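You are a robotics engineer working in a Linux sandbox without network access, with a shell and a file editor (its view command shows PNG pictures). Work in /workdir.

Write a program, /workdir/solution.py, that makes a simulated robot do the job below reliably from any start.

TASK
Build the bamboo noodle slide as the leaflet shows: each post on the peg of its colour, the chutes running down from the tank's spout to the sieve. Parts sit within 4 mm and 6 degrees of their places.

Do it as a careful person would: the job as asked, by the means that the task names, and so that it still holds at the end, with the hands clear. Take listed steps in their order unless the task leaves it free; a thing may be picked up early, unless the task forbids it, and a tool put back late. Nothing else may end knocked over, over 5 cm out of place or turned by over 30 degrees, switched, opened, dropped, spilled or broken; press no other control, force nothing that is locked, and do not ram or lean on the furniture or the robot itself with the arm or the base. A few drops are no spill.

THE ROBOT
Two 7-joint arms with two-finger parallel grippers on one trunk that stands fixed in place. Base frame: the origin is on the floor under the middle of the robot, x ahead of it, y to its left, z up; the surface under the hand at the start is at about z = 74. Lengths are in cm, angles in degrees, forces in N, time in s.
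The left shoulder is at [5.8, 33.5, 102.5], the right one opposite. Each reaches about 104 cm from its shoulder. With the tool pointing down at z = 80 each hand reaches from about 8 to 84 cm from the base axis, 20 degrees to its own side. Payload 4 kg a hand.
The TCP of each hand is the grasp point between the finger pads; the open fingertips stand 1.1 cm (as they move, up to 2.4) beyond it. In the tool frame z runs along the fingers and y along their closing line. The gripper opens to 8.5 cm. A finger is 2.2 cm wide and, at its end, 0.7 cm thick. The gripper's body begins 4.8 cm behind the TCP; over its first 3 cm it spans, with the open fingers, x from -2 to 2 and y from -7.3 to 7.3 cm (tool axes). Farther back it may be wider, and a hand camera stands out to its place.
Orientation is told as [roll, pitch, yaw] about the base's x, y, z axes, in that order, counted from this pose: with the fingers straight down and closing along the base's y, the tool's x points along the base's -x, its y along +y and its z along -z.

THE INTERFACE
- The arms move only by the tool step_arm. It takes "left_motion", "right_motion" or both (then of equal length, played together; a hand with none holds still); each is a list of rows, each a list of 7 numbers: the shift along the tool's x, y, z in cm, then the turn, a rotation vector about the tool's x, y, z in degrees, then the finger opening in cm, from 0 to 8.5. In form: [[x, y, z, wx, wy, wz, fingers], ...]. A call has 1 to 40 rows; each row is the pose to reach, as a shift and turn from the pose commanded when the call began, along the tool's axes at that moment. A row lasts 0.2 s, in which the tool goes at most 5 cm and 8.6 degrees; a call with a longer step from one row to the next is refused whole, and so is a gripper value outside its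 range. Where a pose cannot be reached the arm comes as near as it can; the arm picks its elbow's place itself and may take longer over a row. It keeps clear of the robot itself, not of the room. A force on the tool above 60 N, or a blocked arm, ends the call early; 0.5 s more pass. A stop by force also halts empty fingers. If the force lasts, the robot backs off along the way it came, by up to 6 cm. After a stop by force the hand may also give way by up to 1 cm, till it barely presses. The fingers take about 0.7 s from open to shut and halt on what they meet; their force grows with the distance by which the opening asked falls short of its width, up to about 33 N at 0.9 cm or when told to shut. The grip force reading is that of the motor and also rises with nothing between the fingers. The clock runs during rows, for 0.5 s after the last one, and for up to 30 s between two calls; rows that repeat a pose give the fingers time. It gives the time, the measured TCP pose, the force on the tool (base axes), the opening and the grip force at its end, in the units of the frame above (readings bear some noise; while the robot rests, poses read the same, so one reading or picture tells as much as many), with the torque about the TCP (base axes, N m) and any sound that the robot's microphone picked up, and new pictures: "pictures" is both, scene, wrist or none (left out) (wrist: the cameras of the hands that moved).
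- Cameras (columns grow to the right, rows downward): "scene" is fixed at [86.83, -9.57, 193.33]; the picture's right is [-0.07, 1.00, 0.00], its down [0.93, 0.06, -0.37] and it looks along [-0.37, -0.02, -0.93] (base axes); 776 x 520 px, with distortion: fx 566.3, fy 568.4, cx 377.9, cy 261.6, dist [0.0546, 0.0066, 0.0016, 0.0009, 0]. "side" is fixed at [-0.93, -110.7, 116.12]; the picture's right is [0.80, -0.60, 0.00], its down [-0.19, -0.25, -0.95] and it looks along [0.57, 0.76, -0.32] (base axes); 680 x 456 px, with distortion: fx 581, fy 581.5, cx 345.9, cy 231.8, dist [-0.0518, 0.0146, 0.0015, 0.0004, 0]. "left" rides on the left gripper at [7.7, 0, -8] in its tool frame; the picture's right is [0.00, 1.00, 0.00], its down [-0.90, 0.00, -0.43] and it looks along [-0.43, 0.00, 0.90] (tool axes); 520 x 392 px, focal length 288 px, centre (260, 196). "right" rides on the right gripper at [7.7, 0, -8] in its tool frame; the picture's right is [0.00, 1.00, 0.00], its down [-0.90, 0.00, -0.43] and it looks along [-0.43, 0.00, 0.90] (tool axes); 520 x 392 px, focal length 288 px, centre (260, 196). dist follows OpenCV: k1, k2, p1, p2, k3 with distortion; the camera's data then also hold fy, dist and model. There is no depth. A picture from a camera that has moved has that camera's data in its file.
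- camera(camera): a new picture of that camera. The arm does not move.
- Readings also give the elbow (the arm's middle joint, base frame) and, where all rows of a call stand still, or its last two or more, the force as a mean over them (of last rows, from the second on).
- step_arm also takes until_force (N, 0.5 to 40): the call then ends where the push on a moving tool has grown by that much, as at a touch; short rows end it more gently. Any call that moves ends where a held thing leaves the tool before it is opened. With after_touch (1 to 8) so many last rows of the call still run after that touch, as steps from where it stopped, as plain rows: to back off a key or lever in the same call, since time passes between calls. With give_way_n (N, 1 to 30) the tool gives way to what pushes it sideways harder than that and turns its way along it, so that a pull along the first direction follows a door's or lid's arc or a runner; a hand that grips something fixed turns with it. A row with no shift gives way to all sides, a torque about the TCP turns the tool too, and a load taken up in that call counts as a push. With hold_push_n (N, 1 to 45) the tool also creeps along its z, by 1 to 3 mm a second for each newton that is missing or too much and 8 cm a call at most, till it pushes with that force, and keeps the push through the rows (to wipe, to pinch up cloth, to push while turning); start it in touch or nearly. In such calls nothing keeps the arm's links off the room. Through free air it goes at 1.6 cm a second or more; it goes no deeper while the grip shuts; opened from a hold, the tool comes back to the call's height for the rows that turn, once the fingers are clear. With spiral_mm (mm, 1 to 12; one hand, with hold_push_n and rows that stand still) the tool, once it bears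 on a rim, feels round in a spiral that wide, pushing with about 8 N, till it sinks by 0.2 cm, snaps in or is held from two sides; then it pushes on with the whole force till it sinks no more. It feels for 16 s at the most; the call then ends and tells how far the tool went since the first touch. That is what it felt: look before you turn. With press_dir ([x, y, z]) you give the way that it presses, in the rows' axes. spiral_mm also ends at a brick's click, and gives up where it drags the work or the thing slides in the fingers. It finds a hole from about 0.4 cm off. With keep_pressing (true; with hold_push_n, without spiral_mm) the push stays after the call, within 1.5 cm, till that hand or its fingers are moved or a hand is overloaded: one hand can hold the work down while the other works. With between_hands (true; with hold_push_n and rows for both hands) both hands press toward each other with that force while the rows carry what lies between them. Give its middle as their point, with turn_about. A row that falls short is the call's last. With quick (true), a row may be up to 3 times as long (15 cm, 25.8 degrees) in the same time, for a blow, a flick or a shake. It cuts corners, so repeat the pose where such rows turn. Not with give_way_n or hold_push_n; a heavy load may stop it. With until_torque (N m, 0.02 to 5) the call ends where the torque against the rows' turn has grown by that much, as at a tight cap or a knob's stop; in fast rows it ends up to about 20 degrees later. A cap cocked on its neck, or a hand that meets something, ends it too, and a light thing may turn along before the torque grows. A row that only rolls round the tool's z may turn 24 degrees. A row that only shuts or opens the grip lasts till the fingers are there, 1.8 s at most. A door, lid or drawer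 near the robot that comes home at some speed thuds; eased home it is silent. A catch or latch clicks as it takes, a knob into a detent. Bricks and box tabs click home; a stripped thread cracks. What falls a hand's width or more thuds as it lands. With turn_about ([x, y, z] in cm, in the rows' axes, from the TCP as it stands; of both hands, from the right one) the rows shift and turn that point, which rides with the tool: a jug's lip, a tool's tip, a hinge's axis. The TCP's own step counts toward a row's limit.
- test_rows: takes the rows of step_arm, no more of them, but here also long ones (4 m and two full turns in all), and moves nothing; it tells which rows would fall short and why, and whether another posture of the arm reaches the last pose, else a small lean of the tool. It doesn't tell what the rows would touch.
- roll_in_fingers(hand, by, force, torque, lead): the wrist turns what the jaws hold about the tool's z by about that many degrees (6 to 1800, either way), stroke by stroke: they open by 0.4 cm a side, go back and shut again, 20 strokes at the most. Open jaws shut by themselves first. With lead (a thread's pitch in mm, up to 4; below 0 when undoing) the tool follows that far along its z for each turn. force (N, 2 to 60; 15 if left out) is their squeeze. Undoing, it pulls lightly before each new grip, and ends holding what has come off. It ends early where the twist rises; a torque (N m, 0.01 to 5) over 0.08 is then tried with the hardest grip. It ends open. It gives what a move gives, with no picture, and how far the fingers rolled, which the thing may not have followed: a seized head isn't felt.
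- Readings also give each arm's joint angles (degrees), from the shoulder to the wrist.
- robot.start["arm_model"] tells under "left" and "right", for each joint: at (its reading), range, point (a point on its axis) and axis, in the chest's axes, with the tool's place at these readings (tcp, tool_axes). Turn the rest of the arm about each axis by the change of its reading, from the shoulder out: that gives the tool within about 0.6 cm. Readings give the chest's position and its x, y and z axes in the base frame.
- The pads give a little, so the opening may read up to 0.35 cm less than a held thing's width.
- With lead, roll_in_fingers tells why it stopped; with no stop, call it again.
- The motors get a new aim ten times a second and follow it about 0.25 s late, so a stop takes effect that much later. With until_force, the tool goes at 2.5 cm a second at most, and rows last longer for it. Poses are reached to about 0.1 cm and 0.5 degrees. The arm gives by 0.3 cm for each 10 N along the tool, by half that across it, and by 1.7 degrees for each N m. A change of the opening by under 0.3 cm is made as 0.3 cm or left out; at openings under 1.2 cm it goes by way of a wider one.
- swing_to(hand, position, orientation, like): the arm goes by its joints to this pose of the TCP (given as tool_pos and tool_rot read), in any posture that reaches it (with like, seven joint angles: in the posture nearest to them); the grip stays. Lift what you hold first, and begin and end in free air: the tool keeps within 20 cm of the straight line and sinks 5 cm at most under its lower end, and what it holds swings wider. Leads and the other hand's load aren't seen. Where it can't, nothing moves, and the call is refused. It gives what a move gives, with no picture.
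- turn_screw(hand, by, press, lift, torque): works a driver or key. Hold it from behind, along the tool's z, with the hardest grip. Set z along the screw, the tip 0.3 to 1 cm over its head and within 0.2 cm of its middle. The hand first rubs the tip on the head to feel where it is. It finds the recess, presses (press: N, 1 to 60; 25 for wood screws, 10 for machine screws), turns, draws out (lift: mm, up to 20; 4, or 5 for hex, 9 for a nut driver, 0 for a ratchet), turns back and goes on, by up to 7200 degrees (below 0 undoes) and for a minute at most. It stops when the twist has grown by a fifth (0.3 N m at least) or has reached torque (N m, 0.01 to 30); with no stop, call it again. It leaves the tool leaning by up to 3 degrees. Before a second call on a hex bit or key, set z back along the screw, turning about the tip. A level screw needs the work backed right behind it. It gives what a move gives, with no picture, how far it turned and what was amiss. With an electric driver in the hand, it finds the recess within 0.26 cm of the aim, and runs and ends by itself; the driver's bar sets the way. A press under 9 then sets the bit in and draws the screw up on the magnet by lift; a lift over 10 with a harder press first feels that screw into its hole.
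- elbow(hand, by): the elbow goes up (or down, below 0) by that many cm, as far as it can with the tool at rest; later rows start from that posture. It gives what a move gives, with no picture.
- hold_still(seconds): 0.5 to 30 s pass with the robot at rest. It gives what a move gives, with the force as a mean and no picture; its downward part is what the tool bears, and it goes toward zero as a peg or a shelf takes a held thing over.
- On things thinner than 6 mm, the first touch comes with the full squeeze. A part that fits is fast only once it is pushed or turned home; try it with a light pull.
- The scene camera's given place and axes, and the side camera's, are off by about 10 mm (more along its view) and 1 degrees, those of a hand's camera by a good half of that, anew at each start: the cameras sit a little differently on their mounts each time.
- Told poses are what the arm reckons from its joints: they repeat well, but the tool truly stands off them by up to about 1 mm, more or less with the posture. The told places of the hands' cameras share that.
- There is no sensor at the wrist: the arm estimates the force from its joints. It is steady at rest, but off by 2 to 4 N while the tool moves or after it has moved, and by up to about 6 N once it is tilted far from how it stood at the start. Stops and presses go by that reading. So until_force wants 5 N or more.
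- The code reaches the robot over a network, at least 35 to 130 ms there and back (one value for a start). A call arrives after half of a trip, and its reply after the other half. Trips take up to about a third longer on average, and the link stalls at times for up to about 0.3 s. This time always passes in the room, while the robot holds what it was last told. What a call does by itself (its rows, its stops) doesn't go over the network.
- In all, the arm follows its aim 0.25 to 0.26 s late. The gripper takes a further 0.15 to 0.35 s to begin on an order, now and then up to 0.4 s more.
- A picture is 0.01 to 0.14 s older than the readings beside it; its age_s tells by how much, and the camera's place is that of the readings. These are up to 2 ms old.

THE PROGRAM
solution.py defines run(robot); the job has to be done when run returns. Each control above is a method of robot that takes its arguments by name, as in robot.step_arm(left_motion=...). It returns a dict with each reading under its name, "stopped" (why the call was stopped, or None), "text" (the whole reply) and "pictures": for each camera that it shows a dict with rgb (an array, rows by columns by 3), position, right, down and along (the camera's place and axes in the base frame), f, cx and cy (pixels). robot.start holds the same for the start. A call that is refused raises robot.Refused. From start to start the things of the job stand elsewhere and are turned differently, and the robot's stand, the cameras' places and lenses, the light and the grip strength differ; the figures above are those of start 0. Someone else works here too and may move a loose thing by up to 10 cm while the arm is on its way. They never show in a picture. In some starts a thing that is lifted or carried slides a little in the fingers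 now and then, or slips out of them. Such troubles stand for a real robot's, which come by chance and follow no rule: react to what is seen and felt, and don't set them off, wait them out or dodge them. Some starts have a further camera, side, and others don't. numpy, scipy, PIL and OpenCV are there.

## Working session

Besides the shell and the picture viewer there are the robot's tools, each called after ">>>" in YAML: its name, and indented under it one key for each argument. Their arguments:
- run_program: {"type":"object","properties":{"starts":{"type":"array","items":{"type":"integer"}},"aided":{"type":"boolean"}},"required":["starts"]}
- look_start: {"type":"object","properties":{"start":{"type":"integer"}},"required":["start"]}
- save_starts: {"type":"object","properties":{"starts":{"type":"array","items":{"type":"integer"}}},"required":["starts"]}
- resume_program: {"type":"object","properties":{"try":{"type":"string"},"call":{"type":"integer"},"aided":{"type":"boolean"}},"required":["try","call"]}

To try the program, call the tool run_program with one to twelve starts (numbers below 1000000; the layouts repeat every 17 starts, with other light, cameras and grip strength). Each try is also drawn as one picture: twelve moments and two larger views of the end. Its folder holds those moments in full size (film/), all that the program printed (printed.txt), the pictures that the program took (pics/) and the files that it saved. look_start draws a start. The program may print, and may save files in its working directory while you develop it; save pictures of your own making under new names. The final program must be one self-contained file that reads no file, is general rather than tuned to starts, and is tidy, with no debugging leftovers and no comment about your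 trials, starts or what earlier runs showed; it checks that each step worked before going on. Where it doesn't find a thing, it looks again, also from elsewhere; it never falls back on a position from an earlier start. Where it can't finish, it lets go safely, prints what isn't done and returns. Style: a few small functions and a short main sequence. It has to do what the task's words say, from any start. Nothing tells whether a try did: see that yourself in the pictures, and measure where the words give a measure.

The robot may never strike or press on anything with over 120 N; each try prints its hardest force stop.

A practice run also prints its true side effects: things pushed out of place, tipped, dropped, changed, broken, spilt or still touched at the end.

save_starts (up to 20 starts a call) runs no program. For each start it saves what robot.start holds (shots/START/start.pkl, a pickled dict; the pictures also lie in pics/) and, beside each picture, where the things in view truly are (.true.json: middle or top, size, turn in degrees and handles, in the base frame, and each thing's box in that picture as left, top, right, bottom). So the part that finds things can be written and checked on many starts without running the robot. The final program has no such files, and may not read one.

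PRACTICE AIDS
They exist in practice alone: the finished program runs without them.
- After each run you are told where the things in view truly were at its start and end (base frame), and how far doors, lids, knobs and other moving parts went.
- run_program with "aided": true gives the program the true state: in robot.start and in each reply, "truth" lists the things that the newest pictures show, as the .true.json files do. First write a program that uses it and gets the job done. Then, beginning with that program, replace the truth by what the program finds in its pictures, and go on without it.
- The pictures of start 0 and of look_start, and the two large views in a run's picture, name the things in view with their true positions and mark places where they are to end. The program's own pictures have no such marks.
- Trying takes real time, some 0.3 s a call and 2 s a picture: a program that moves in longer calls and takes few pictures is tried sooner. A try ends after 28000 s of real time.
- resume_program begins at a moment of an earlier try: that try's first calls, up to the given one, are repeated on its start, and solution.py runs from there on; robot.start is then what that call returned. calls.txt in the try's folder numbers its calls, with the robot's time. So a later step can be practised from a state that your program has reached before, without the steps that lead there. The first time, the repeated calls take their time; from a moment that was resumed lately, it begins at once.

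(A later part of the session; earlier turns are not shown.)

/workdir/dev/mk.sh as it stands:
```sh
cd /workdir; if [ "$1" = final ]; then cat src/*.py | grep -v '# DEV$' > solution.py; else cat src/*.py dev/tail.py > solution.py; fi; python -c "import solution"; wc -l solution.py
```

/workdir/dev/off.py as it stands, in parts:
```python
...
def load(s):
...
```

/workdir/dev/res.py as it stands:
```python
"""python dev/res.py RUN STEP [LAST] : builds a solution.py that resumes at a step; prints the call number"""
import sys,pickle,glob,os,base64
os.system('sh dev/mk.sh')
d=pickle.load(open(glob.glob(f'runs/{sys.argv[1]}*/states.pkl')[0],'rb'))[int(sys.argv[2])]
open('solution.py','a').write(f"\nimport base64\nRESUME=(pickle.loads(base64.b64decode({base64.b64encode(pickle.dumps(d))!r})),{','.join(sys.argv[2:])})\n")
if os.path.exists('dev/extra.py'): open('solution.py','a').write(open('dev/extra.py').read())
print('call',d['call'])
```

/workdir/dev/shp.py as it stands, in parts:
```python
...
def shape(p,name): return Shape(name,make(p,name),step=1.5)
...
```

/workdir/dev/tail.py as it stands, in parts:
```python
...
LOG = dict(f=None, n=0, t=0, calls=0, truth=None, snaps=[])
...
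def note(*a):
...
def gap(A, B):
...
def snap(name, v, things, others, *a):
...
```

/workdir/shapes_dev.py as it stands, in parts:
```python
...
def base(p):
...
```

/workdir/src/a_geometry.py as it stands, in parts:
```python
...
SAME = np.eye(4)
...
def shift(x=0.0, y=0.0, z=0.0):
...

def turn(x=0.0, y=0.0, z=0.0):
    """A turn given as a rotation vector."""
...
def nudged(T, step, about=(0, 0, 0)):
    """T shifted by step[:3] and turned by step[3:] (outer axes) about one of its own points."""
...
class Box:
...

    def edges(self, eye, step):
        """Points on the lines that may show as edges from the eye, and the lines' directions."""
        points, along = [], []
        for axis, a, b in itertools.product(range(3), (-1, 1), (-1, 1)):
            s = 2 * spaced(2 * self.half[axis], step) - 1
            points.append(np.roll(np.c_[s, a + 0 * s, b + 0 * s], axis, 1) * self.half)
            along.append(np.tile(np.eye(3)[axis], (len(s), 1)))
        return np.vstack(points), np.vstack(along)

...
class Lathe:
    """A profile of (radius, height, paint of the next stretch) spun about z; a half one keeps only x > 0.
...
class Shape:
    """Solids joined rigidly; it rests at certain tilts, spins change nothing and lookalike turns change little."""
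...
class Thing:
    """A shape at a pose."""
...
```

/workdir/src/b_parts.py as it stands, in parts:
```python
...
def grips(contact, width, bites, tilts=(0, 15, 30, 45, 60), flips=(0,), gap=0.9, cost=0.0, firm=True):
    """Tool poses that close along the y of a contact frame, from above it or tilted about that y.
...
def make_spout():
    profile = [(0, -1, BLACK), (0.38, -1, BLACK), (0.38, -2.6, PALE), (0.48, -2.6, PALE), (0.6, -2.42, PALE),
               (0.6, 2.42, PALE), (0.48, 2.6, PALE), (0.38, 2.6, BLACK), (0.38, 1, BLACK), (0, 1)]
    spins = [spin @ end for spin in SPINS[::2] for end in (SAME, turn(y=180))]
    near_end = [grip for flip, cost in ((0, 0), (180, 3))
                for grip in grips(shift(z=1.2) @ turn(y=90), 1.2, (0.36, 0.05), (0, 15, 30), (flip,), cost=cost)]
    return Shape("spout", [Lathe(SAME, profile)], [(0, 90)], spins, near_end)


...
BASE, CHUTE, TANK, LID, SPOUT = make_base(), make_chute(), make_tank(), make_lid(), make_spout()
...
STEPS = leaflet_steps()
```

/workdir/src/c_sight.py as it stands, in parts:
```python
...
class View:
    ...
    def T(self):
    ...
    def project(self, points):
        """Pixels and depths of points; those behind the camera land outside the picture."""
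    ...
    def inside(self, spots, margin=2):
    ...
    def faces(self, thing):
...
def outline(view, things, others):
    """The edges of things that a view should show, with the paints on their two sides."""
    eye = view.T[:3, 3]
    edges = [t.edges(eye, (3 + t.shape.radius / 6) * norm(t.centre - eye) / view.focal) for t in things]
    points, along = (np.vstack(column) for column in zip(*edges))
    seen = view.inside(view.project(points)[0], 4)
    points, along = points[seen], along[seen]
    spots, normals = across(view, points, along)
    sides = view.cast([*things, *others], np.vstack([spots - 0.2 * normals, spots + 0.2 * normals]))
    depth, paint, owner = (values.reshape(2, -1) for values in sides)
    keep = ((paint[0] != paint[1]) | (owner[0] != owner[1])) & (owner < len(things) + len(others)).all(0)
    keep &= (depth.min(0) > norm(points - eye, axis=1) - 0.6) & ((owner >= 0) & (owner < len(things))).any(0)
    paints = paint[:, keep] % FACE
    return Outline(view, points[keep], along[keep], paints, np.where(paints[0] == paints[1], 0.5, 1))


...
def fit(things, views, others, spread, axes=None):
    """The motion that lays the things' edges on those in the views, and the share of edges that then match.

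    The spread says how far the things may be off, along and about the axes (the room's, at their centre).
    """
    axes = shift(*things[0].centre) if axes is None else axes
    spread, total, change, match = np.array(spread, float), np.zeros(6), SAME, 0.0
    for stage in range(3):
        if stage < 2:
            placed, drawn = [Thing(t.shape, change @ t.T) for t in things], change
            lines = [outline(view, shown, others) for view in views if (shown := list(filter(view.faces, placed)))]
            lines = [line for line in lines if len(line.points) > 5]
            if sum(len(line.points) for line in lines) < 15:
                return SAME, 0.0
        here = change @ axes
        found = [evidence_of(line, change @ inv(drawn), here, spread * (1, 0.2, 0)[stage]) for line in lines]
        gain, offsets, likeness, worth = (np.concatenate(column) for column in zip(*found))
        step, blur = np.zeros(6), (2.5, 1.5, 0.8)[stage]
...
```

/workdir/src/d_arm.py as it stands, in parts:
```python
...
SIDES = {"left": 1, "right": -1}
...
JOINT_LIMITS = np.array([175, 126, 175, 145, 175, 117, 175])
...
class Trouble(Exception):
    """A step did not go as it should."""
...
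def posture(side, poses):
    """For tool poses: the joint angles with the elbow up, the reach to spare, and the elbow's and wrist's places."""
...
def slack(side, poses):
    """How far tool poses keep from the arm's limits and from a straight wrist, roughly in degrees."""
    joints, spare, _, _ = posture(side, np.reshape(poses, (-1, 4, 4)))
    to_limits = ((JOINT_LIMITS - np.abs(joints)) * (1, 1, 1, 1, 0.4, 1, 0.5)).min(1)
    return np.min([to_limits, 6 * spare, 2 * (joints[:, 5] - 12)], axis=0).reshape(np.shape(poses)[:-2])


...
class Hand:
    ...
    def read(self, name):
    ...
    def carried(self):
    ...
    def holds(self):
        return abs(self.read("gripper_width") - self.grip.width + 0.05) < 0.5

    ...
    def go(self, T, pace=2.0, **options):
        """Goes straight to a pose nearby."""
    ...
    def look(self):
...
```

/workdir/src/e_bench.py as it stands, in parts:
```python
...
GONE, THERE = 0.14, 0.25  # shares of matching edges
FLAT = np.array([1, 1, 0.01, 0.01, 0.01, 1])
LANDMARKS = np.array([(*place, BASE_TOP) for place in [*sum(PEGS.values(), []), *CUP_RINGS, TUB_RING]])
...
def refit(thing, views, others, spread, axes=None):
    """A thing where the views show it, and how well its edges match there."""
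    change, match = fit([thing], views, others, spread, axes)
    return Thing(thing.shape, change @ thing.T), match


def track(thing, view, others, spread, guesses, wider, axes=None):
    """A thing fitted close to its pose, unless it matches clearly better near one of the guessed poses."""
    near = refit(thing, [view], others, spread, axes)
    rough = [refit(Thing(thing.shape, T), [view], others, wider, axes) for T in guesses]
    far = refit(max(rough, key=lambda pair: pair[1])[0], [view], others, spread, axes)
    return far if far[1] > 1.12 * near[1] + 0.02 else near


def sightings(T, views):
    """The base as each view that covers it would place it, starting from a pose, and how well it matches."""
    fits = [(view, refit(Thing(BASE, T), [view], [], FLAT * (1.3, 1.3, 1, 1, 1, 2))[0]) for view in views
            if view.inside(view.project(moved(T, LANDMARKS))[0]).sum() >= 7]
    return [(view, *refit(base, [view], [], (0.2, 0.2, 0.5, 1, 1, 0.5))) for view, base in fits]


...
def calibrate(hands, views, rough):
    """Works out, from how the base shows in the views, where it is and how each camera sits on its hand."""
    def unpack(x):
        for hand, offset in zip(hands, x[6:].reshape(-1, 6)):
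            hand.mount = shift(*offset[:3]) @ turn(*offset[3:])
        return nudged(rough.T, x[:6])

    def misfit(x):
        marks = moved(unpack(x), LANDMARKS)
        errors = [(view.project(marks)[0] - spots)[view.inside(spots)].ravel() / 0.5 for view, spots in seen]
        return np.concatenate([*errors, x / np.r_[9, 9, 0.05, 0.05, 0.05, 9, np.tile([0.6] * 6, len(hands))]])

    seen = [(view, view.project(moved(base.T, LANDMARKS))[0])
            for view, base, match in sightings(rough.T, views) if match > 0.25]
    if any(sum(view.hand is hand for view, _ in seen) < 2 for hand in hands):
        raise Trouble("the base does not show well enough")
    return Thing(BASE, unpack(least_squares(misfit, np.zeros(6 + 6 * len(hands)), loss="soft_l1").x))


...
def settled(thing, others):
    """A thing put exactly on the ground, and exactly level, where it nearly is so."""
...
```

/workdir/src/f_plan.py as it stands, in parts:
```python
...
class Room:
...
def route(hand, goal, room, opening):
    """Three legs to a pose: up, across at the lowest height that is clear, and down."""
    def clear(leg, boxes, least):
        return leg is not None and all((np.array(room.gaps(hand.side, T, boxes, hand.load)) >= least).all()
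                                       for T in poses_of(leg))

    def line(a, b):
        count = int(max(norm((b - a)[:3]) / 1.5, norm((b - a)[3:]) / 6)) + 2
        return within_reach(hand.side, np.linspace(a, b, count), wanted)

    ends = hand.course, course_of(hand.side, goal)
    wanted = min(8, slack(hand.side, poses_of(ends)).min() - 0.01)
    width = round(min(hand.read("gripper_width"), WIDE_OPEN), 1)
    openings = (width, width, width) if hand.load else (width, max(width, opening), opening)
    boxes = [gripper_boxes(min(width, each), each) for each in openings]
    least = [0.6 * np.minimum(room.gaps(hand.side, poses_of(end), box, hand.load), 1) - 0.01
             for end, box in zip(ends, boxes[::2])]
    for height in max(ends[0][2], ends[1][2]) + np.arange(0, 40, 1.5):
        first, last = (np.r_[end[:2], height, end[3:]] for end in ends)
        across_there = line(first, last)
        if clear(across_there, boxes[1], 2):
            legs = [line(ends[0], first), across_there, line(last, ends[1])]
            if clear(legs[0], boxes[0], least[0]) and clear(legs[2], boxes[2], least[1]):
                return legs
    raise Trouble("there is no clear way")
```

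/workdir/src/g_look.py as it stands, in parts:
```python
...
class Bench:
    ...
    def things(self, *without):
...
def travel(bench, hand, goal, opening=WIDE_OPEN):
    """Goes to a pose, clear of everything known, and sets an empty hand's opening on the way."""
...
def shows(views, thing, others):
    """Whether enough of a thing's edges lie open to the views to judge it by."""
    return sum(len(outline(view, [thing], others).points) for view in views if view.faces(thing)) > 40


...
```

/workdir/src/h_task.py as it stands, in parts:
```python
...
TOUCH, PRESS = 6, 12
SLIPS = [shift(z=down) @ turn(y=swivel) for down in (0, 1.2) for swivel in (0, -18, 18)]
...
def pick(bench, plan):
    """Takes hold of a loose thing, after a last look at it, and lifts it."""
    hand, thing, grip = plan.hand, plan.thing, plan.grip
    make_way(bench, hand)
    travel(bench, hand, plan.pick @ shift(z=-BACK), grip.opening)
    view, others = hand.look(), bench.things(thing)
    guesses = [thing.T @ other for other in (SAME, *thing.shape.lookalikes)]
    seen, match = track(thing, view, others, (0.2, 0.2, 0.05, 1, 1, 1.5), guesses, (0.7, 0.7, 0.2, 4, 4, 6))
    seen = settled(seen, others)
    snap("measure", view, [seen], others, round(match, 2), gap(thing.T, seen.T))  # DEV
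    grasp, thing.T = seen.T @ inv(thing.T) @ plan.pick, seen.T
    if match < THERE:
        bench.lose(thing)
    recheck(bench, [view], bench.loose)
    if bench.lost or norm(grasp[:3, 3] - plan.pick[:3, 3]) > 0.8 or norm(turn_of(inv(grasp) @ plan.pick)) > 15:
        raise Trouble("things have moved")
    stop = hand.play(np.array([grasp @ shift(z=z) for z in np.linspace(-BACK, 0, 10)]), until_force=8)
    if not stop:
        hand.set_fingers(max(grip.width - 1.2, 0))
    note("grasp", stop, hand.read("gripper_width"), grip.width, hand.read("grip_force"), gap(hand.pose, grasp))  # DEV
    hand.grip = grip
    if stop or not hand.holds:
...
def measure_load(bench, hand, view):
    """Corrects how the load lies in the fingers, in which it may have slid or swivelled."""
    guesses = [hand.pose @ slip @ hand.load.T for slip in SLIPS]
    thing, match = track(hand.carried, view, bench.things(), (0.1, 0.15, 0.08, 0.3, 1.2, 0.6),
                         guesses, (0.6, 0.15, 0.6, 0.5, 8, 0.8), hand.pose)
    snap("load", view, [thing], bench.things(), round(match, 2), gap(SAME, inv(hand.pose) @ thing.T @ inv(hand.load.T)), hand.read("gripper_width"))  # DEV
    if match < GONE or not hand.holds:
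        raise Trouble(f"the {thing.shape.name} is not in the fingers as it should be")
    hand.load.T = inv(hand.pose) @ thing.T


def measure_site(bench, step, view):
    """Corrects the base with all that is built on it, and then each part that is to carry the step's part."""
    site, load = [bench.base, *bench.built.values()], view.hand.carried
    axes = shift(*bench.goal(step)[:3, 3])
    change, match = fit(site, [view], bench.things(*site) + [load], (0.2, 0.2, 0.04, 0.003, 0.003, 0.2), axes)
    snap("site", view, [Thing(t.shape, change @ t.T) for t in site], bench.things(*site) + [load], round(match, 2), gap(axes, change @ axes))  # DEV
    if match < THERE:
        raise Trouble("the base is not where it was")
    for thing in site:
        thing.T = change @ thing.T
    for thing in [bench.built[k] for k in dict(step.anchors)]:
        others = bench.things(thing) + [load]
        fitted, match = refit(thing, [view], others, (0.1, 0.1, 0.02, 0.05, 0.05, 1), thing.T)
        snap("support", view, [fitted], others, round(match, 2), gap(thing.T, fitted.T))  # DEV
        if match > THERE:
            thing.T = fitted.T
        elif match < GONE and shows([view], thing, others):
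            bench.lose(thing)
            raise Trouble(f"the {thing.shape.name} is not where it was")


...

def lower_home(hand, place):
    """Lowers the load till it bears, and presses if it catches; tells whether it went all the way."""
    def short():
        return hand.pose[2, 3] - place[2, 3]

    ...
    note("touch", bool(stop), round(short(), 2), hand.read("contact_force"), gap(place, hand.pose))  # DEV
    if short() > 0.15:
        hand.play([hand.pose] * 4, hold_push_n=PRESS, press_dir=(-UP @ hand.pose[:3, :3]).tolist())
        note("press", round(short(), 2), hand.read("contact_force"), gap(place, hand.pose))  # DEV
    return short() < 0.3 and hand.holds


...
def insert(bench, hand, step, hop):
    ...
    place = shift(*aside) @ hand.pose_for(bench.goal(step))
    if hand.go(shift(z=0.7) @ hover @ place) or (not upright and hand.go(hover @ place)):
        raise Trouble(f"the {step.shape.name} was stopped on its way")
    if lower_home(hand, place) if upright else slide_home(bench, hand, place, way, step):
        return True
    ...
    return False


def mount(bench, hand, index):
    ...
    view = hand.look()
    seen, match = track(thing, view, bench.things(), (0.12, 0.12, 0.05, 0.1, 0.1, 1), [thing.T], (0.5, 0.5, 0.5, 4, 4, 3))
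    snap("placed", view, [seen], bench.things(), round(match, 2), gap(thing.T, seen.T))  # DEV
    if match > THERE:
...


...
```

```bash
cd /workdir; for s in 3 4 6; do grep -B4 -A7 -m1 "stopped on its way" runs/012_start$s/log.txt | cut -c1-230; grep -B1 "left the tool" runs/012_start$s/replies.txt | cut -c1-420; echo; done; grep -A8 "STEP 8" runs/012_start2/log.txt | cut -c1-220; cat runs/012_start3/printed.txt | tail -20
```

```text
[51 144s] travel right [43.18  6.76 83.71] None [ 0.11  0.05  0.23  0.3  -0.1  -0.2 ] [ 53.7  43.8  12.   82.6  -9.9  54.9 -38.9]
[52 144s] measure #5 0.67 [-0.   -0.08  0.   -0.   -0.   -0.  ] cup [43.18  6.68 77.08] yaw -179.9 tilt 0.0 true [43.2, 6.7, 77.1] -90.0 0
[54 148s] grasp None 5.55 5.56 25.9 [-0.04  0.03 -0.12  0.3  -0.1  -0.2 ]
[56 152s] travel right [ 49.78 -19.75  82.74] stopped in row 10 (right hand): the held thing left the tool; the commanded pose is now the measured one [ 1.08 -4.02 -3.46 -0.49  0.08 -0.09] [ 30.   32.5  12.2  99.6  -8.9  48.8 -13.
[56 152s] TROUBLE 1 the right hand was stopped on its way
[57 156s] travel right [ 58.95 -24.31  98.84] None [ 0.05  0.01  0.01  0.14  0.01 -0.02] [ 13.8  40.8  20.5  60.5 -20.5  90.9 -35.4]
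[59 160s] travel right [55.38 -4.06 98.84] None [-0.01  0.02 -0.05 -0.05 -0.08  0.22] [34.3 48.9  3.3 43.   3.3 99.2 28.1]
[61 164s] travel right [ 45.2  -12.77  96.53] None [-0.1   0.02  0.01 -0.28 -0.03 -0.09] [ 10.5  25.  -20.6  92.    5.4  65.7 108.4]
[62 164s] search 0.37 cup [47.43 -6.07 76.95] yaw -179.6 tilt 28.5 true [47.5, -6.2, 77.3] -72.0 37
[62 164s] plan 1 right 0.1 cup [47.43 -6.07 77.26] yaw -179.6 tilt 28.5 [ 47.44  -5.05  79.13 -28.51   0.45 195.61] [ 49.75 -19.72  80.02   0.01  -0.01 300.01] False
[63 172s] travel right [47.47 -2.9  83.09] None [ 0.    0.06  0.08  0.52 -0.08 -0.07] [ 54.5  55.6  15.8  66.6   7.6  79.6 -30.1]
[64 172s] measure #6 0.45 [ 0.07 -0.42  0.1  -8.54  0.25  1.85] cup [47.46 -6.21 77.18] yaw -177.9 tilt 37.1 true [47.5, -6.2, 77.3] -72.0 37
55 step_arm {'right_motion': (5, [-0.01, 0.02, -4.0, 0.0, 0.0, 0.0, 4.36])} time_s: 149.9 | left_tool_pos: [41.89, 62.07, 108.1] | left_tool_rot: [0.0, 0.0, -179.8] | left_contact_force: [0.2, -0.2, -0.2] | left_torque: [-0.05, -0.08, -0.11] | left_gripper_width: 8.52 | left_grip_force: 0.3 | left_joint angles: [-27.3, 20.8, 18.0, 75.0, -6.3, 85.2, 44.6] | left_elbow: [19.2, 40.49, 141.71] | right_tool_pos: [43.23, 6
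56 step_arm {'right_motion': (15, [6.41, 26.5, 0.6, -0.19, -0.09, 0.09, 4.36])} time_s: 152.3 | left_tool_pos: [41.88, 62.08, 108.1] | left_tool_rot: [0.0, 0.0, -179.8] | left_contact_force: [-0.3, 0.1, 0.0] | left_torque: [-0.06, -0.09, 0.02] | left_gripper_width: 8.52 | left_grip_force: 0.2 | left_joint angles: [-27.4, 20.8, 18.0, 74.9, -6.4, 85.2, 44.6] | left_elbow: [19.2, 40.49, 141.71] | right_tool_pos: [48.7, 

[79 215s] travel right [ 35.53 -61.62  83.11] None [ 0.13  0.06 -0.06 -0.01 -0.01 -0.01] [-13.   51.3  64.7 102.9 -51.8  75.5 -68. ]
[81 217s] measure #13 0.84 [ 0.01  0.02 -0.   -0.01  0.18  0.09] sieve [ 34.54 -55.75  76.23] yaw 179.9 tilt 13.2 
[83 221s] grasp None 0.95 1.05 29.6 [ 0.02 -0.02  0.07  0.27 -0.17 -0.01]
[85 226s] travel right [42.97  6.58 87.1 ] stopped in row 11 (right hand): the held thing left the tool; the commanded pose is now the measured one [ 4.53 41.38  0.06 -8.16 -3.9  57.38] [  -2.5   18.4   11.   123.7  -18.    41.1 -
[85 226s] TROUBLE 3 the right hand was stopped on its way
[86 229s] travel right [ 28.5  -43.17  98.84] None [-0.   -0.03 -0.08  0.07 -0.27  0.26] [-13.1  -4.5  25.  123.2 -11.5  63.2 -76.9]
[88 234s] travel right [ 39.74 -31.55  96.53] None [-0.02 -0.02  0.    0.1   0.1  -0.39] [  7.3   7.    5.3 115.3  -0.6  54.   -1.3]
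[90 240s] travel right [ 24.93 -22.92  98.84] None [ 0.05 -0.01 -0.07 -0.07  0.06 -0.02] [ 30.7 -10.9 -12.2 128.4  11.5  61.   91.9]
[91 240s] search 0.7 sieve [ 34.92 -37.89  76.45] yaw 180.0 tilt 0.1 
[91 240s] plan 3 right 6.3 sieve [ 34.92 -37.89  76.37] yaw 180.0 tilt 0.0 [ 39.05 -39.    79.88  -0.     0.    75.  ] [ 38.53   2.84  82.47  -0.    -0.   137.52] False
[93 251s] travel right [ 39.05 -39.    84.38] None [-0.07 -0.01 -0.03 -0.1   0.03  0.1 ] [ -5.6  22.3   6.4 123.7  -4.6  34.2 -89.8]
[94 251s] measure #14 0.8 [-0.01  0.03  0.    0.   -0.    0.  ] sieve [ 34.91 -37.86  76.37] yaw 180.0 tilt 0.0 
84 step_arm {'right_motion': (5, [-0.26, 0.86, -3.9, 0.0, -0.0, -0.0, 0.0])} time_s: 222.8 | left_tool_pos: [42.17, 62.0, 107.91] | left_tool_rot: [0.1, -0.1, 179.8] | left_contact_force: [0.0, -0.1, 0.4] | left_torque: [0.19, 0.09, -0.08] | left_gripper_width: 8.52 | left_grip_force: 0.1 | left_joint angles: [-29.4, 21.0, 14.5, 74.7, -5.2, 85.0, 43.7] | left_elbow: [19.01, 40.99, 141.68] | right_tool_pos: [35.68, -6
85 step_arm {'right_motion': (22, [-24.11, 62.35, 11.08, 7.3, 12.98, -92.18, 0.0])} time_s: 226.1 | left_tool_pos: [42.16, 62.02, 107.91] | left_tool_rot: [0.1, 0.0, 179.8] | left_contact_force: [-1.5, -0.3, 1.4] | left_torque: [0.14, -0.13, -0.03] | left_gripper_width: 8.52 | left_grip_force: 0.1 | left_joint angles: [-29.5, 21.0, 14.5, 74.7, -5.2, 85.0, 43.7] | left_elbow: [19.01, 40.99, 141.68] | right_tool_pos: [

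[51 152s] travel right [40.74  2.49 83.71] None [-0.04 -0.04  0.06  0.2  -0.2   0.18] [ 17.1  49.6 -50.1  91.5  42.4  59.9 -80.2]
[53 154s] measure #5 0.68 [-0.08 -0.01  0.   -0.   -0.   -0.01] cup [40.66  2.48 77.08] yaw 179.7 tilt 0.0 true [40.7, 2.6, 77.1] 171.0 0
[55 158s] grasp None 5.47 5.56 27.7 [ 0.01 -0.06 -0.    0.1   0.3  -0.33]
[57 161s] travel right [ 47.19 -19.56  82.62] stopped in row 1 (right hand): the held thing left the tool; the commanded pose is now the measured one [  6.51 -22.05  -0.71   0.06   0.     0.1 ] [ 33.8  40.5 -19.1  92.9  16.7  49.3
[57 161s] TROUBLE 1 the right hand was stopped on its way
[58 167s] travel right [ 42. -62. 108.] None [ 0.    0.08  0.13 -0.2  -0.1  -0.1 ] [-36.5  20.9   4.   74.5  -1.5  84.9  40.5]
[59 172s] travel left [50.97 11.05 98.84] None [ 0.05  0.04  0.06  0.2  -0.09  0.28] [ 26.1  33.   12.   73.6 -17.   81.7 -51.7]
[61 176s] travel left [33.98 14.05 98.84] None [-0.02  0.07  0.   -0.   -0.   -0.2 ] [  49.7    0.3   22.   119.3   -8.7   50.2 -143. ]
[63 184s] travel left [30.41 -6.2  98.84] None [-0.05 -0.04  0.15 -0.19  0.23  0.1 ] [ 53.9  27.2 -18.7  85.1  21.1  74.6  62.4]
[64 184s] search 0.55 cup [40.86  1.94 77.08] yaw 0.1 tilt 0.2 true [40.8, 2.1, 77.1] 162.0 0
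[64 184s] plan 1 right 0.0 cup [40.86  1.94 77.08] yaw 0.1 tilt 0.0 [ 40.86   1.94  79.21  -0.    -0.   225.14] [ 47.2  -19.63  80.02  -0.04   0.   284.77] False
[65 191s] travel left [ 42.  62. 108.] None [ 0.21  0.02 -0.1   0.1  -0.   -0.  ] [-15.5  22.3  36.8  75.6 -13.3  86.3  51. ]
56 step_arm {'right_motion': (5, [0.02, 0.01, -4.0, 0.0, -0.0, 0.0, 4.36])} time_s: 160.1 | left_tool_pos: [41.75, 62.02, 107.89] | left_tool_rot: [0.0, 0.2, -179.7] | left_contact_force: [1.0, 0.3, -0.3] | left_torque: [0.04, 0.34, -0.23] | left_gripper_width: 8.52 | left_grip_force: 0.0 | left_joint angles: [-25.7, 20.7, 20.7, 75.7, -7.4, 84.8, 45.5] | left_elbow: [19.41, 40.09, 141.71] | right_tool_pos: [40.7, 2.4
57 step_arm {'right_motion': (14, [6.49, 22.04, 0.75, 0.06, -0.0, -0.1, 4.36])} time_s: 160.8 | left_tool_pos: [41.75, 62.02, 107.9] | left_tool_rot: [0.0, 0.2, -179.7] | left_contact_force: [1.0, 0.3, -0.3] | left_torque: [0.04, 0.33, -0.23] | left_gripper_width: 8.52 | left_grip_force: 0.0 | left_joint angles: [-25.7, 20.7, 20.7, 75.7, -7.4, 84.8, 45.5] | left_elbow: [19.41, 40.1, 141.79] | right_tool_pos: [40.68, 
--
384 step_arm {'left_motion': (10, [0.05, -0.12, 4.42, 0.08, -0.0, -0.01, 3.0]), 'until_force': 8} time_s: 887.1 | left_tool_pos: [64.64, 24.43, 77.06] | left_tool_rot: [0.0, 0.0, -167.0] | left_contact_force: [1.4, 0.1, 0.1] | left_torque: [-0.03, 0.29, -0.02] | left_gripper_width: 3.05 | left_grip_force: 0.1 | left_joint angles: [14.0, 54.5, 11.4, 73.1, -11.5, 53.5, -13.4] | left_elbow: [39.39, 25.2, 126.8] | right_
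385 step_arm {'left_motion': (1, [0.0, 0.0, 0.0, 0.0, -0.0, -0.0, 0.0])} time_s: 888.8 | left_tool_pos: [64.8, 24.43, 77.54] | left_tool_rot: [0.1, 0.2, -167.0] | left_contact_force: [0.8, -0.6, -0.3] | left_mean force: [1.08, -0.2, 2.61] | left_torque: [0.06, 0.22, -0.18] | left_gripper_width: 0.0 | left_grip_force: 22.6 | left_joint angles: [13.9, 54.1, 11.4, 72.9, -11.5, 53.8, -13.4] | left_elbow: [39.29, 25.3, 12
--
409 step_arm {'left_motion': (10, [-0.12, 0.05, 4.42, -0.15, -0.1, 1.02, 2.1]), 'until_force': 8} time_s: 950.6 | left_tool_pos: [64.98, 22.56, 77.04] | left_tool_rot: [-0.2, 0.1, -166.4] | left_contact_force: [0.5, 0.4, 0.2] | left_torque: [-0.1, 0.23, 0.04] | left_gripper_width: 2.11 | left_grip_force: 0.1 | left_joint angles: [15.0, 55.2, 10.1, 71.4, -10.0, 54.3, -16.9] | left_elbow: [39.59, 24.6, 126.39] | right_
410 step_arm {'left_motion': (1, [-0.0, 0.0, 0.0, 0.0, -0.0, -0.0, 0.0])} time_s: 951.9 | left_tool_pos: [64.96, 22.61, 76.98] | left_tool_rot: [-0.2, 0.1, -166.4] | left_contact_force: [0.4, 0.4, -0.6] | left_mean force: [0.39, 0.27, 0.93] | left_torque: [0.01, 0.18, -0.06] | left_gripper_width: 0.0 | left_grip_force: 21.9 | left_joint angles: [15.0, 55.2, 10.1, 71.4, -10.0, 54.2, -16.8] | left_elbow: [39.59, 24.6, 

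[142 348s] STEP 8
[142 348s] plan 8 right 3.3 chute [ 49.02 -41.31  77.27] yaw 83.1 tilt 0.0 [ 49.22 -39.65  79.65   0.     0.    83.11] [ 32.66 -10.49  84.96  -0.02   0.    90.6 ] False
[143 353s] travel right [ 49.22 -39.65  84.15] None [ 0.01  0.06  0.07 -0.19  0.12 -0.09] [  6.8  33.1  23.1 105.8 -18.2  44.6 -70.7]
[144 353s] measure #34 0.66 [-0.01  0.27  0.    0.    0.    0.5 ] chute [ 49.01 -41.04  77.27] yaw 83.6 tilt 0.0 true [49.0, -41.3, 77.2] 83.0 0
[146 358s] grasp None 4.15 4.16 41.0 [-0.02 -0.03 -0.08  0.22  0.18  0.31]
[148 364s] travel right [ 40.68 -10.46  88.34] None [ 0.11  0.01 -0.1  -0.42 -0.2  -0.41] [  46.8   25.7   19.3  107.6  -11.3   48.4 -111.1]
[149 364s] load #35 0.76 [-0.04  0.12 -0.31  0.    0.45  0.15] 4.15 chute [ 40.45 -12.14  86.29] yaw 90.9 tilt 0.2 true [40.5, -12.4, 85.9] 91.0 0
[149 364s] site #36 0.45 [ 0.09  0.18 -0.12 -0.   -0.   -0.01] base [41.85 -8.27 76.09] yaw -89.6 tilt 0.0 true [41.9, -8.5, 75.7] -90.0 0
[149 364s] support #37 0.41 [-0.05  0.01 -0.   -0.   -0.   -0.  ] red post [ 32.77 -17.41  78.46] yaw -179.6 tilt 0.0 true [32.8, -17.6, 78.1] 57.0 0
Trying again: the right hand was stopped on its way.
Trying again: the spout did not stay in its place.
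Trying again: the fingers missed the spout.
Trying again: things have moved.
Trying again: things have moved.
Trying again: things have moved.
Trying again: the fingers missed the spout.
Trying again: no spout is to be seen.
Trying again: no spout is to be seen.
Stopped: the spout could not be put in its place.
Not in place: spout.
```

```bash
cd /workdir; cp -r src /tmp/src_012; python - <<'EOF'
import re
def sub(f,a,b):
    s=open(f).read(); assert s.count(a)==1,(f,a,s.count(a)); open(f,'w').write(s.replace(a,b))
A,B,C,D,E,F,G,H=['src/'+n for n in 'a_geometry.py b_parts.py c_sight.py d_arm.py e_bench.py f_plan.py g_look.py h_task.py'.split()]
sub(A,'''    def edges(self, eye, step):
        points, along = [], []
        for solid in self.shape.solids:''','''    def after(self, change):
        return Thing(self.shape, change @ self.T)

    def edges(self, eye, step):
        points, along = [], []
        for solid in self.shape.solids:''')
sub(B,'''    near_end = [grip for flip, cost in ((0, 0), (180, 3))
                for grip in grips(shift(z=1.2) @ turn(y=90), 1.2, (0.36, 0.05), (0, 15, 30), (flip,), cost=cost)]
    return Shape("spout", [Lathe(SAME, profile)], [(0, 90)], spins, near_end)''',
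'''    near_end = [grip for tilt, bites in ((0, (0.38, 0.25)), (15, (0.12,)))
                for grip in grips(shift(z=1.2) @ turn(y=90), 1.2, bites, (tilt,))]
    lengthwise = grips(turn(y=90) @ turn(z=90), 5.2, (0.25, -0.1), (0,), cost=3, firm=False)
    return Shape("spout", [Lathe(SAME, profile)], [(0, 90)], spins, near_end + lengthwise)''')
sub(C,'''    edges = [t.edges(eye, (3 + t.shape.radius / 6) * norm(t.centre - eye) / view.focal) for t in things]
''','''    ranges = [norm(t.centre - eye) for t in things]
    edges = [t.edges(eye, (3 + t.shape.radius / 6) * np.clip(far / 28, 0.4, 1) * far / view.focal)
             for t, far in zip(things, ranges)]
''')
sub(C,'placed, drawn = [Thing(t.shape, change @ t.T) for t in things], change','placed, drawn = [thing.after(change) for thing in things], change')
sub(D,'''    """How far tool poses keep from the arm's limits and from a straight wrist, roughly in degrees."""
    joints, spare, _, _ = posture(side, np.reshape(poses, (-1, 4, 4)))
    to_limits = ((JOINT_LIMITS - np.abs(joints)) * (1, 1, 1, 1, 0.4, 1, 0.5)).min(1)
    return np.min([to_limits, 6 * spare, 2 * (joints[:, 5] - 12)], axis=0).reshape(np.shape(poses)[:-2])''',
'''    """How far tool poses keep from the arm's limits, a straight wrist and the robot's body, roughly in degrees."""
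    joints, spare, _, wrist = posture(side, np.reshape(poses, (-1, 4, 4)))
    to_limits = ((JOINT_LIMITS - np.abs(joints)) * (1, 1, 1, 1, 0.4, 1, 0.5)).min(1)
    to_body = np.hypot(wrist[:, 0] - 6, np.maximum(wrist[:, 1] * SIDES[side], 0)) - 15
    least = np.min([to_limits, 6 * spare, 2 * (joints[:, 5] - 12), 4 * to_body], axis=0)
    return least.reshape(np.shape(poses)[:-2])''')
sub(D,'''        return abs(self.read("gripper_width") - self.grip.width + 0.05) < 0.5''',
'''        return max(self.grip.width - 0.6, 0.1) < self.read("gripper_width") < self.grip.width + 0.45''')
sub(E,'''    change, match = fit([thing], views, others, spread, axes)
    return Thing(thing.shape, change @ thing.T), match
''','''    change, match = fit([thing], views, others, spread, axes)
    return thing.after(change), match
''')
s=open(E).read()
a=s.index('def track(');b=s.index('def sightings')
s=s[:a]+'''def track(things, views, others, spread, wider, guesses=(SAME,), axes=None):
    """Fits things close to their poses, unless they match clearly better after a wider fit from a guessed motion."""
    def tried(guess, reach):
        change, match = fit([thing.after(guess) for thing in things], views, others, reach, axes)
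        return change @ guess, match

    near = tried(SAME, spread)
    far = tried(max((tried(guess, wider) for guess in guesses), key=lambda pair: pair[1])[0], spread)
    return far if far[1] > 1.12 * near[1] + 0.02 else near


'''+s[b:]
open(E,'w').write(s)
sub(E,'''        for hand, offset in zip(hands, x[6:].reshape(-1, 6)):
            hand.mount = shift(*offset[:3]) @ turn(*offset[3:])
        return nudged(rough.T, x[:6])''','''        for hand, offset in zip(hands, x[3:].reshape(-1, 6)):
            hand.mount = shift(*offset[:3]) @ turn(*offset[3:])
        return shift(*x[:2]) @ rough.T @ turn(z=x[2])''')
sub(E,'x / np.r_[9, 9, 0.05, 0.05, 0.05, 9, np.tile([0.6] * 6, len(hands))]])','x[3:] / 0.6])')
sub(E,'np.zeros(6 + 6 * len(hands))','np.zeros(3 + 6 * len(hands))')
sub(E,'FLAT = np.array([1, 1, 0.01, 0.01, 0.01, 1])','FLAT = np.array([1, 1, 1e-4, 1e-4, 1e-4, 1])')
sub(F,'''    """Three legs to a pose: up, across at the lowest height that is clear, and down."""''','''    """Three legs to a pose: up, across at the lowest height that is clear, and down; or straight to one nearby."""''')
sub(F,'''    for height in max(ends[0][2], ends[1][2])''','''    if norm((ends[1] - ends[0]) * (1, 1, 1, 0.3, 0.3, 0.3)) < 10 and clear(line(*ends), boxes[1], np.min(least, 0) / 0.65):
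        return [ends[0]] * 2, line(*ends), [ends[1]] * 2
    for height in max(ends[0][2], ends[1][2])''')
sub(G,'''    return sum(len(outline(view, [thing], others).points) for view in views if view.faces(thing)) > 40''',
'''    views = [view for view in views if view.inside(view.project(thing.centre)[0])]
    return sum(len(outline(view, [thing], others).points) for view in views) > 40''')
sub(H,'''    guesses = [thing.T @ other for other in (SAME, *thing.shape.lookalikes)]
    seen, match = track(thing, view, others, (0.2, 0.2, 0.05, 1, 1, 1.5), guesses, (0.7, 0.7, 0.2, 4, 4, 6))
    seen = settled(seen, others)''','''    guesses = [thing.T @ other @ inv(thing.T) for other in (SAME, *thing.shape.lookalikes)]
    change, match = track([thing], [view], others, (0.2, 0.2, 0.05, 1, 1, 1.5), (0.7, 0.7, 0.2, 4, 4, 6), guesses)
    seen = settled(thing.after(change), others)''')
sub(H,'''    guesses = [hand.pose @ slip @ hand.load.T for slip in SLIPS]
    thing, match = track(hand.carried, view, bench.things(), (0.1, 0.15, 0.08, 0.3, 1.2, 0.6),
                         guesses, (0.6, 0.15, 0.6, 0.5, 8, 0.8), hand.pose)
''','''    guesses = [hand.pose @ slip @ inv(hand.pose) for slip in SLIPS]
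    roll = 5 if hand.load.shape is CHUTE else 0.4
    change, match = track([hand.carried], [view], bench.things(), (0.1, 0.15, 0.08, roll, 1.2, 0.6),
                          (0.6, 0.15, 0.6, 4, 8, 2), guesses, hand.pose)
    thing = hand.carried.after(change)
''')
sub(H,'''    change, match = fit(site, [view], bench.things(*site) + [load], (0.2, 0.2, 0.04, 0.003, 0.003, 0.2), axes)
''','''    change, match = track(site, [view], bench.things(*site) + [load], FLAT * 0.2, FLAT * 1.2, axes=axes)
''')
sub(H,'''    if match < THERE:
        raise Trouble("the base is not where it was")''','''    if match < THERE:
        bench.lost.append(bench.base)
        raise Trouble("the base is not where it was")''')
sub(H,'(0.1, 0.1, 0.02, 0.05, 0.05, 1), thing.T)','FLAT * (0.1, 0.1, 1, 1, 1, 1), thing.T)')
sub(H,'''    seen, match = track(thing, view, bench.things(), (0.12, 0.12, 0.05, 0.1, 0.1, 1), [thing.T], (0.5, 0.5, 0.5, 4, 4, 3))
''','''    change, match = track([thing], [view], bench.things(), FLAT * (0.12, 0.12, 1, 1, 1, 1), (0.5, 0.5, 0.5, 4, 4, 3))
    seen = thing.after(change)
''')
sub(H,'''    if hand.go(shift(z=0.7) @ hover @ place) or (not upright and hand.go(hover @ place)):
        raise Trouble(f"the {step.shape.name} was stopped on its way")
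''','''    travel(bench, hand, shift(z=0.7 * upright) @ hover @ place)
''')
sub(H,'''    if short() > 0.15:
''','''    if 0.15 < short() < depth - 0.25:
''')
sub(H,'def lower_home(hand, place):','def lower_home(hand, place, depth):')
sub(H,'lower_home(hand, place) if','lower_home(hand, place, step.depth) if')
EOF
cat > dev/extra.py <<'EOF'
def tr(o,name):
    t=o.get('truth') or []; t=t['things'] if isinstance(t,dict) else t
    return [(x['centre'],x['yaw'],x['tilt']) for x in t if name in x['name']]
def slide_home(bench, hand, place, way, step):
    dz=74-bench.base.T[2,3]; note('dz',dz)
    place=shift(z=dz)@place
    side=bench.base.T[:3,1]
    for up,lat in ((0.12,0),(0,0),(0.35,0),(-0.15,0),(0.12,0.2),(0.12,-0.2),(0.55,0)):
        p=shift(*side*lat)@shift(z=up)@place
        hand.go(shift(*-way*2.1)@p,0.5)
        for short in (0.8,-0.1,-0.7):
            stop=hand.go(shift(*-way*short)@p,0.3,until_force=TOUCH)
            v=hand.look(); o={'truth':LOG['truth']}
            snap('exp',v,[hand.carried],bench.things(),up,lat,short,bool(stop),hand.read('contact_force'),gap(p,hand.pose)[:3],tr(o,'tank')[:1],tr(o,'spout'))
        hand.go(shift(*-way*2.3)@p,0.4)
    raise SystemExit
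EOF
python dev/res.py 012_start3 17
```

```text
1723 solution.py
call 262
```

```bash
cd /workdir; cat >> dev/extra.py <<'EOF'
_s=survey
def survey(bench):
    _s(bench)
    bench.base.T[2,3]=74
    for k,t in bench.built.items(): t.T[2,3]=74+STEPS[k].T[2,3]
EOF
python dev/res.py 012_start3 17
```

```text
1723 solution.py
call 262
```

>>> resume_program:
  try: "012_start3"
  call: 262
  aided: true

```text
start 3: the program ran to its end; ended at 607 s after 11 calls; force stops 0; side effects: slide spout is still touched; picture: runs/013_start3/film.png
truly, at the start (base frame, cm): noodle slide base middle [49.2, -23.6, 75.7], turned -90.0 degrees; red-banded bamboo post middle [51.0, -2.0, 77.3], turned -90.0 degrees; red-banded bamboo post middle [33.5, 0.4, 77.3], turned -140.0 degrees; yellow-banded bamboo post middle [51.0, 4.2, 79.2], turned -90.0 degrees; yellow-banded bamboo post middle [63.7, 23.0, 78.4], turned -44.0 degrees; blue-banded bamboo post middle [51.0, 10.4, 81.1], turned -90.0 degrees; blue-banded bamboo post middle [57.8, 10.4, 81.1], turned -90.0 degrees; white-banded bamboo post middle [51.0, 16.6, 82.8], turned -90.0 degrees; white-banded bamboo post middle [57.8, 16.6, 82.8], turned -90.0 degrees; bamboo chute middle [45.9, -54.2, 77.2], turned 89.0 degrees; bamboo chute middle [52.6, -54.3, 77.2], turned 89.0 degrees; bamboo chute middle [59.4, -54.5, 77.2], turned -91.0 degrees; bamboo water tank middle [40.5, 29.1, 78.0], turned 58.0 degrees; cane spout middle [44.2, 14.5, 75.4], turned 33.0 degrees; tank lid middle [35.2, 6.7, 76.1], turned -90.0 degrees; striped dipping cup middle [43.2, 6.7, 77.1], turned -90.0 degrees
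truly, at the end (base frame, cm): noodle slide base middle [49.2, -23.6, 75.7], turned -90.0 degrees; red-banded bamboo post middle [40.1, -21.7, 78.1], turned -92.0 degrees; red-banded bamboo post middle [40.1, -32.6, 78.1], turned -50.0 degrees; yellow-banded bamboo post middle [55.6, -34.1, 80.0], turned -90.0 degrees; yellow-banded bamboo post middle [44.6, -34.0, 80.0], turned 24.0 degrees; blue-banded bamboo post middle [57.4, -18.6, 81.9], turned -90.0 degrees; blue-banded bamboo post middle [57.4, -29.6, 81.9], turned 136.0 degrees; white-banded bamboo post middle [54.8, -11.2, 83.6], turned -105.0 degrees; white-banded bamboo post middle [60.0, -11.2, 83.7], turned -90.0 degrees; bamboo chute middle [40.1, -27.1, 82.0], turned 90.0 degrees; bamboo chute middle [50.1, -34.0, 85.8], turned 180.0 degrees; bamboo chute middle [57.4, -24.1, 89.6], turned -90.0 degrees; bamboo water tank middle [57.4, -11.7, 94.6], turned -90.0 degrees; cane spout middle [57.4, -17.8, 94.3], turned -90.0 degrees; tank lid middle [57.4, -10.8, 99.2], turned -89.0 degrees; striped dipping cup middle [50.0, -19.8, 77.9], turned -93.0 degrees
^^^^^^^^^^^^^^^^^^^^^^^^^^^^^^^^^^^^^^^^^^^^^^^^^^^^^^^^^^^^
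  File "solution.py", line 1682, in snap
    note(name, f"#{LOG['n']}", *a, desc(things[0]), truth_near(things[0]))
    ~~~~^^^^^^^^^^^^^^^^^^^^^^^^^^^^^^^^^^^^^^^^^^^^^^^^^^^^^^^^^^^^^^^^^^
  File "solution.py", line 1669, in note
    a = [np.round(np.array(x, float), 2) if isinstance(x, (list, np.ndarray)) else x for x in a]
                  ~~~~~~~~^^^^^^^^^^
ValueError: setting an array element with a sequence. The requested array has an inhomogeneous shape after 2 dimensions. The detected shape was (1, 3) + inhomogeneous part.
```

```bash
cd /workdir; sed -i "s/return \[(x\['centre'\],x\['yaw'\],x\['tilt'\]) for x in t if name in x\['name'\]\]/return str([(x['centre'],x['yaw'],x['tilt']) for x in t if name in x['name']])/; s/tr(o,'tank')\[:1\]/tr(o,'water tank')/" dev/extra.py; python dev/res.py 012_start3 17
```

```text
1723 solution.py
call 262
```

>>> resume_program:
  try: "012_start3"
  call: 262
  aided: true

```text
start 3: the program ran to its end; ended at 669 s after 64 calls; force stops 0; side effects: slide spout is still touched; picture: runs/014_start3/film.png
truly, at the start (base frame, cm): noodle slide base middle [49.2, -23.6, 75.7], turned -90.0 degrees; red-banded bamboo post middle [51.0, -2.0, 77.3], turned -90.0 degrees; red-banded bamboo post middle [33.5, 0.4, 77.3], turned -140.0 degrees; yellow-banded bamboo post middle [51.0, 4.2, 79.2], turned -90.0 degrees; yellow-banded bamboo post middle [63.7, 23.0, 78.4], turned -44.0 degrees; blue-banded bamboo post middle [51.0, 10.4, 81.1], turned -90.0 degrees; blue-banded bamboo post middle [57.8, 10.4, 81.1], turned -90.0 degrees; white-banded bamboo post middle [51.0, 16.6, 82.8], turned -90.0 degrees; white-banded bamboo post middle [57.8, 16.6, 82.8], turned -90.0 degrees;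 bamboo chute middle [45.9, -54.2, 77.2], turned 89.0 degrees; bamboo chute middle [52.6, -54.3, 77.2], turned 89.0 degrees; bamboo chute middle [59.4, -54.5, 77.2], turned -91.0 degrees; bamboo water tank middle [40.5, 29.1, 78.0], turned 58.0 degrees; cane spout middle [44.2, 14.5, 75.4], turned 33.0 degrees; tank lid middle [35.2, 6.7, 76.1], turned -90.0 degrees; striped dipping cup middle [43.2, 6.7, 77.1], turned -90.0 degrees
truly, at the end (base frame, cm): noodle slide base middle [49.2, -23.6, 75.7], turned -90.0 degrees; red-banded bamboo post middle [40.1, -21.7, 78.1], turned -92.0 degrees; red-banded bamboo post middle [40.1, -32.6, 78.1], turned -50.0 degrees; yellow-banded bamboo post middle [55.6, -34.1, 80.0], turned -90.0 degrees; yellow-banded bamboo post middle [44.6, -34.0, 80.0], turned 24.0 degrees; blue-banded bamboo post middle [57.4, -18.6, 81.9], turned -90.0 degrees; blue-banded bamboo post middle [57.4, -29.6, 81.9], turned 136.0 degrees; white-banded bamboo post middle [54.8, -11.4, 83.6], turned -145.0 degrees; white-banded bamboo post middle [60.0, -11.4, 83.6], turned -100.0 degrees; bamboo chute middle [40.1, -27.1, 82.0], turned 90.0 degrees; bamboo chute middle [50.1, -34.0, 85.8], turned 180.0 degrees; bamboo chute middle [57.4, -24.1, 89.6], turned -90.0 degrees; bamboo water tank middle [57.4, -12.2, 94.6], turned -90.0 degrees; cane spout middle [57.4, -19.3, 94.9], turned -90.0 degrees; tank lid middle [54.2, -1.4, 79.2], turned 32.0 degrees; striped dipping cup middle [50.0, -19.8, 77.9], turned -93.0 degrees
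ot any(insert(bench, hand, step, hop) for hop in HOPS):
           ~~~^^^^^^^^^^^^^^^^^^^^^^^^^^^^^^^^^^^^^^^^^^^^^^^^
  File "solution.py", line 1514, in <genexpr>
    if not any(insert(bench, hand, step, hop) for hop in HOPS):
               ~~~~~~^^^^^^^^^^^^^^^^^^^^^^^^
  File "solution.py", line 1504, in insert
    if lower_home(hand, place, step.depth) if upright else slide_home(bench, hand, place, way, step):
                                                           ~~~~~~~~~~^^^^^^^^^^^^^^^^^^^^^^^^^^^^^^^
  File "solution.py", line 1742, in slide_home
    raise SystemExit
SystemExit
```

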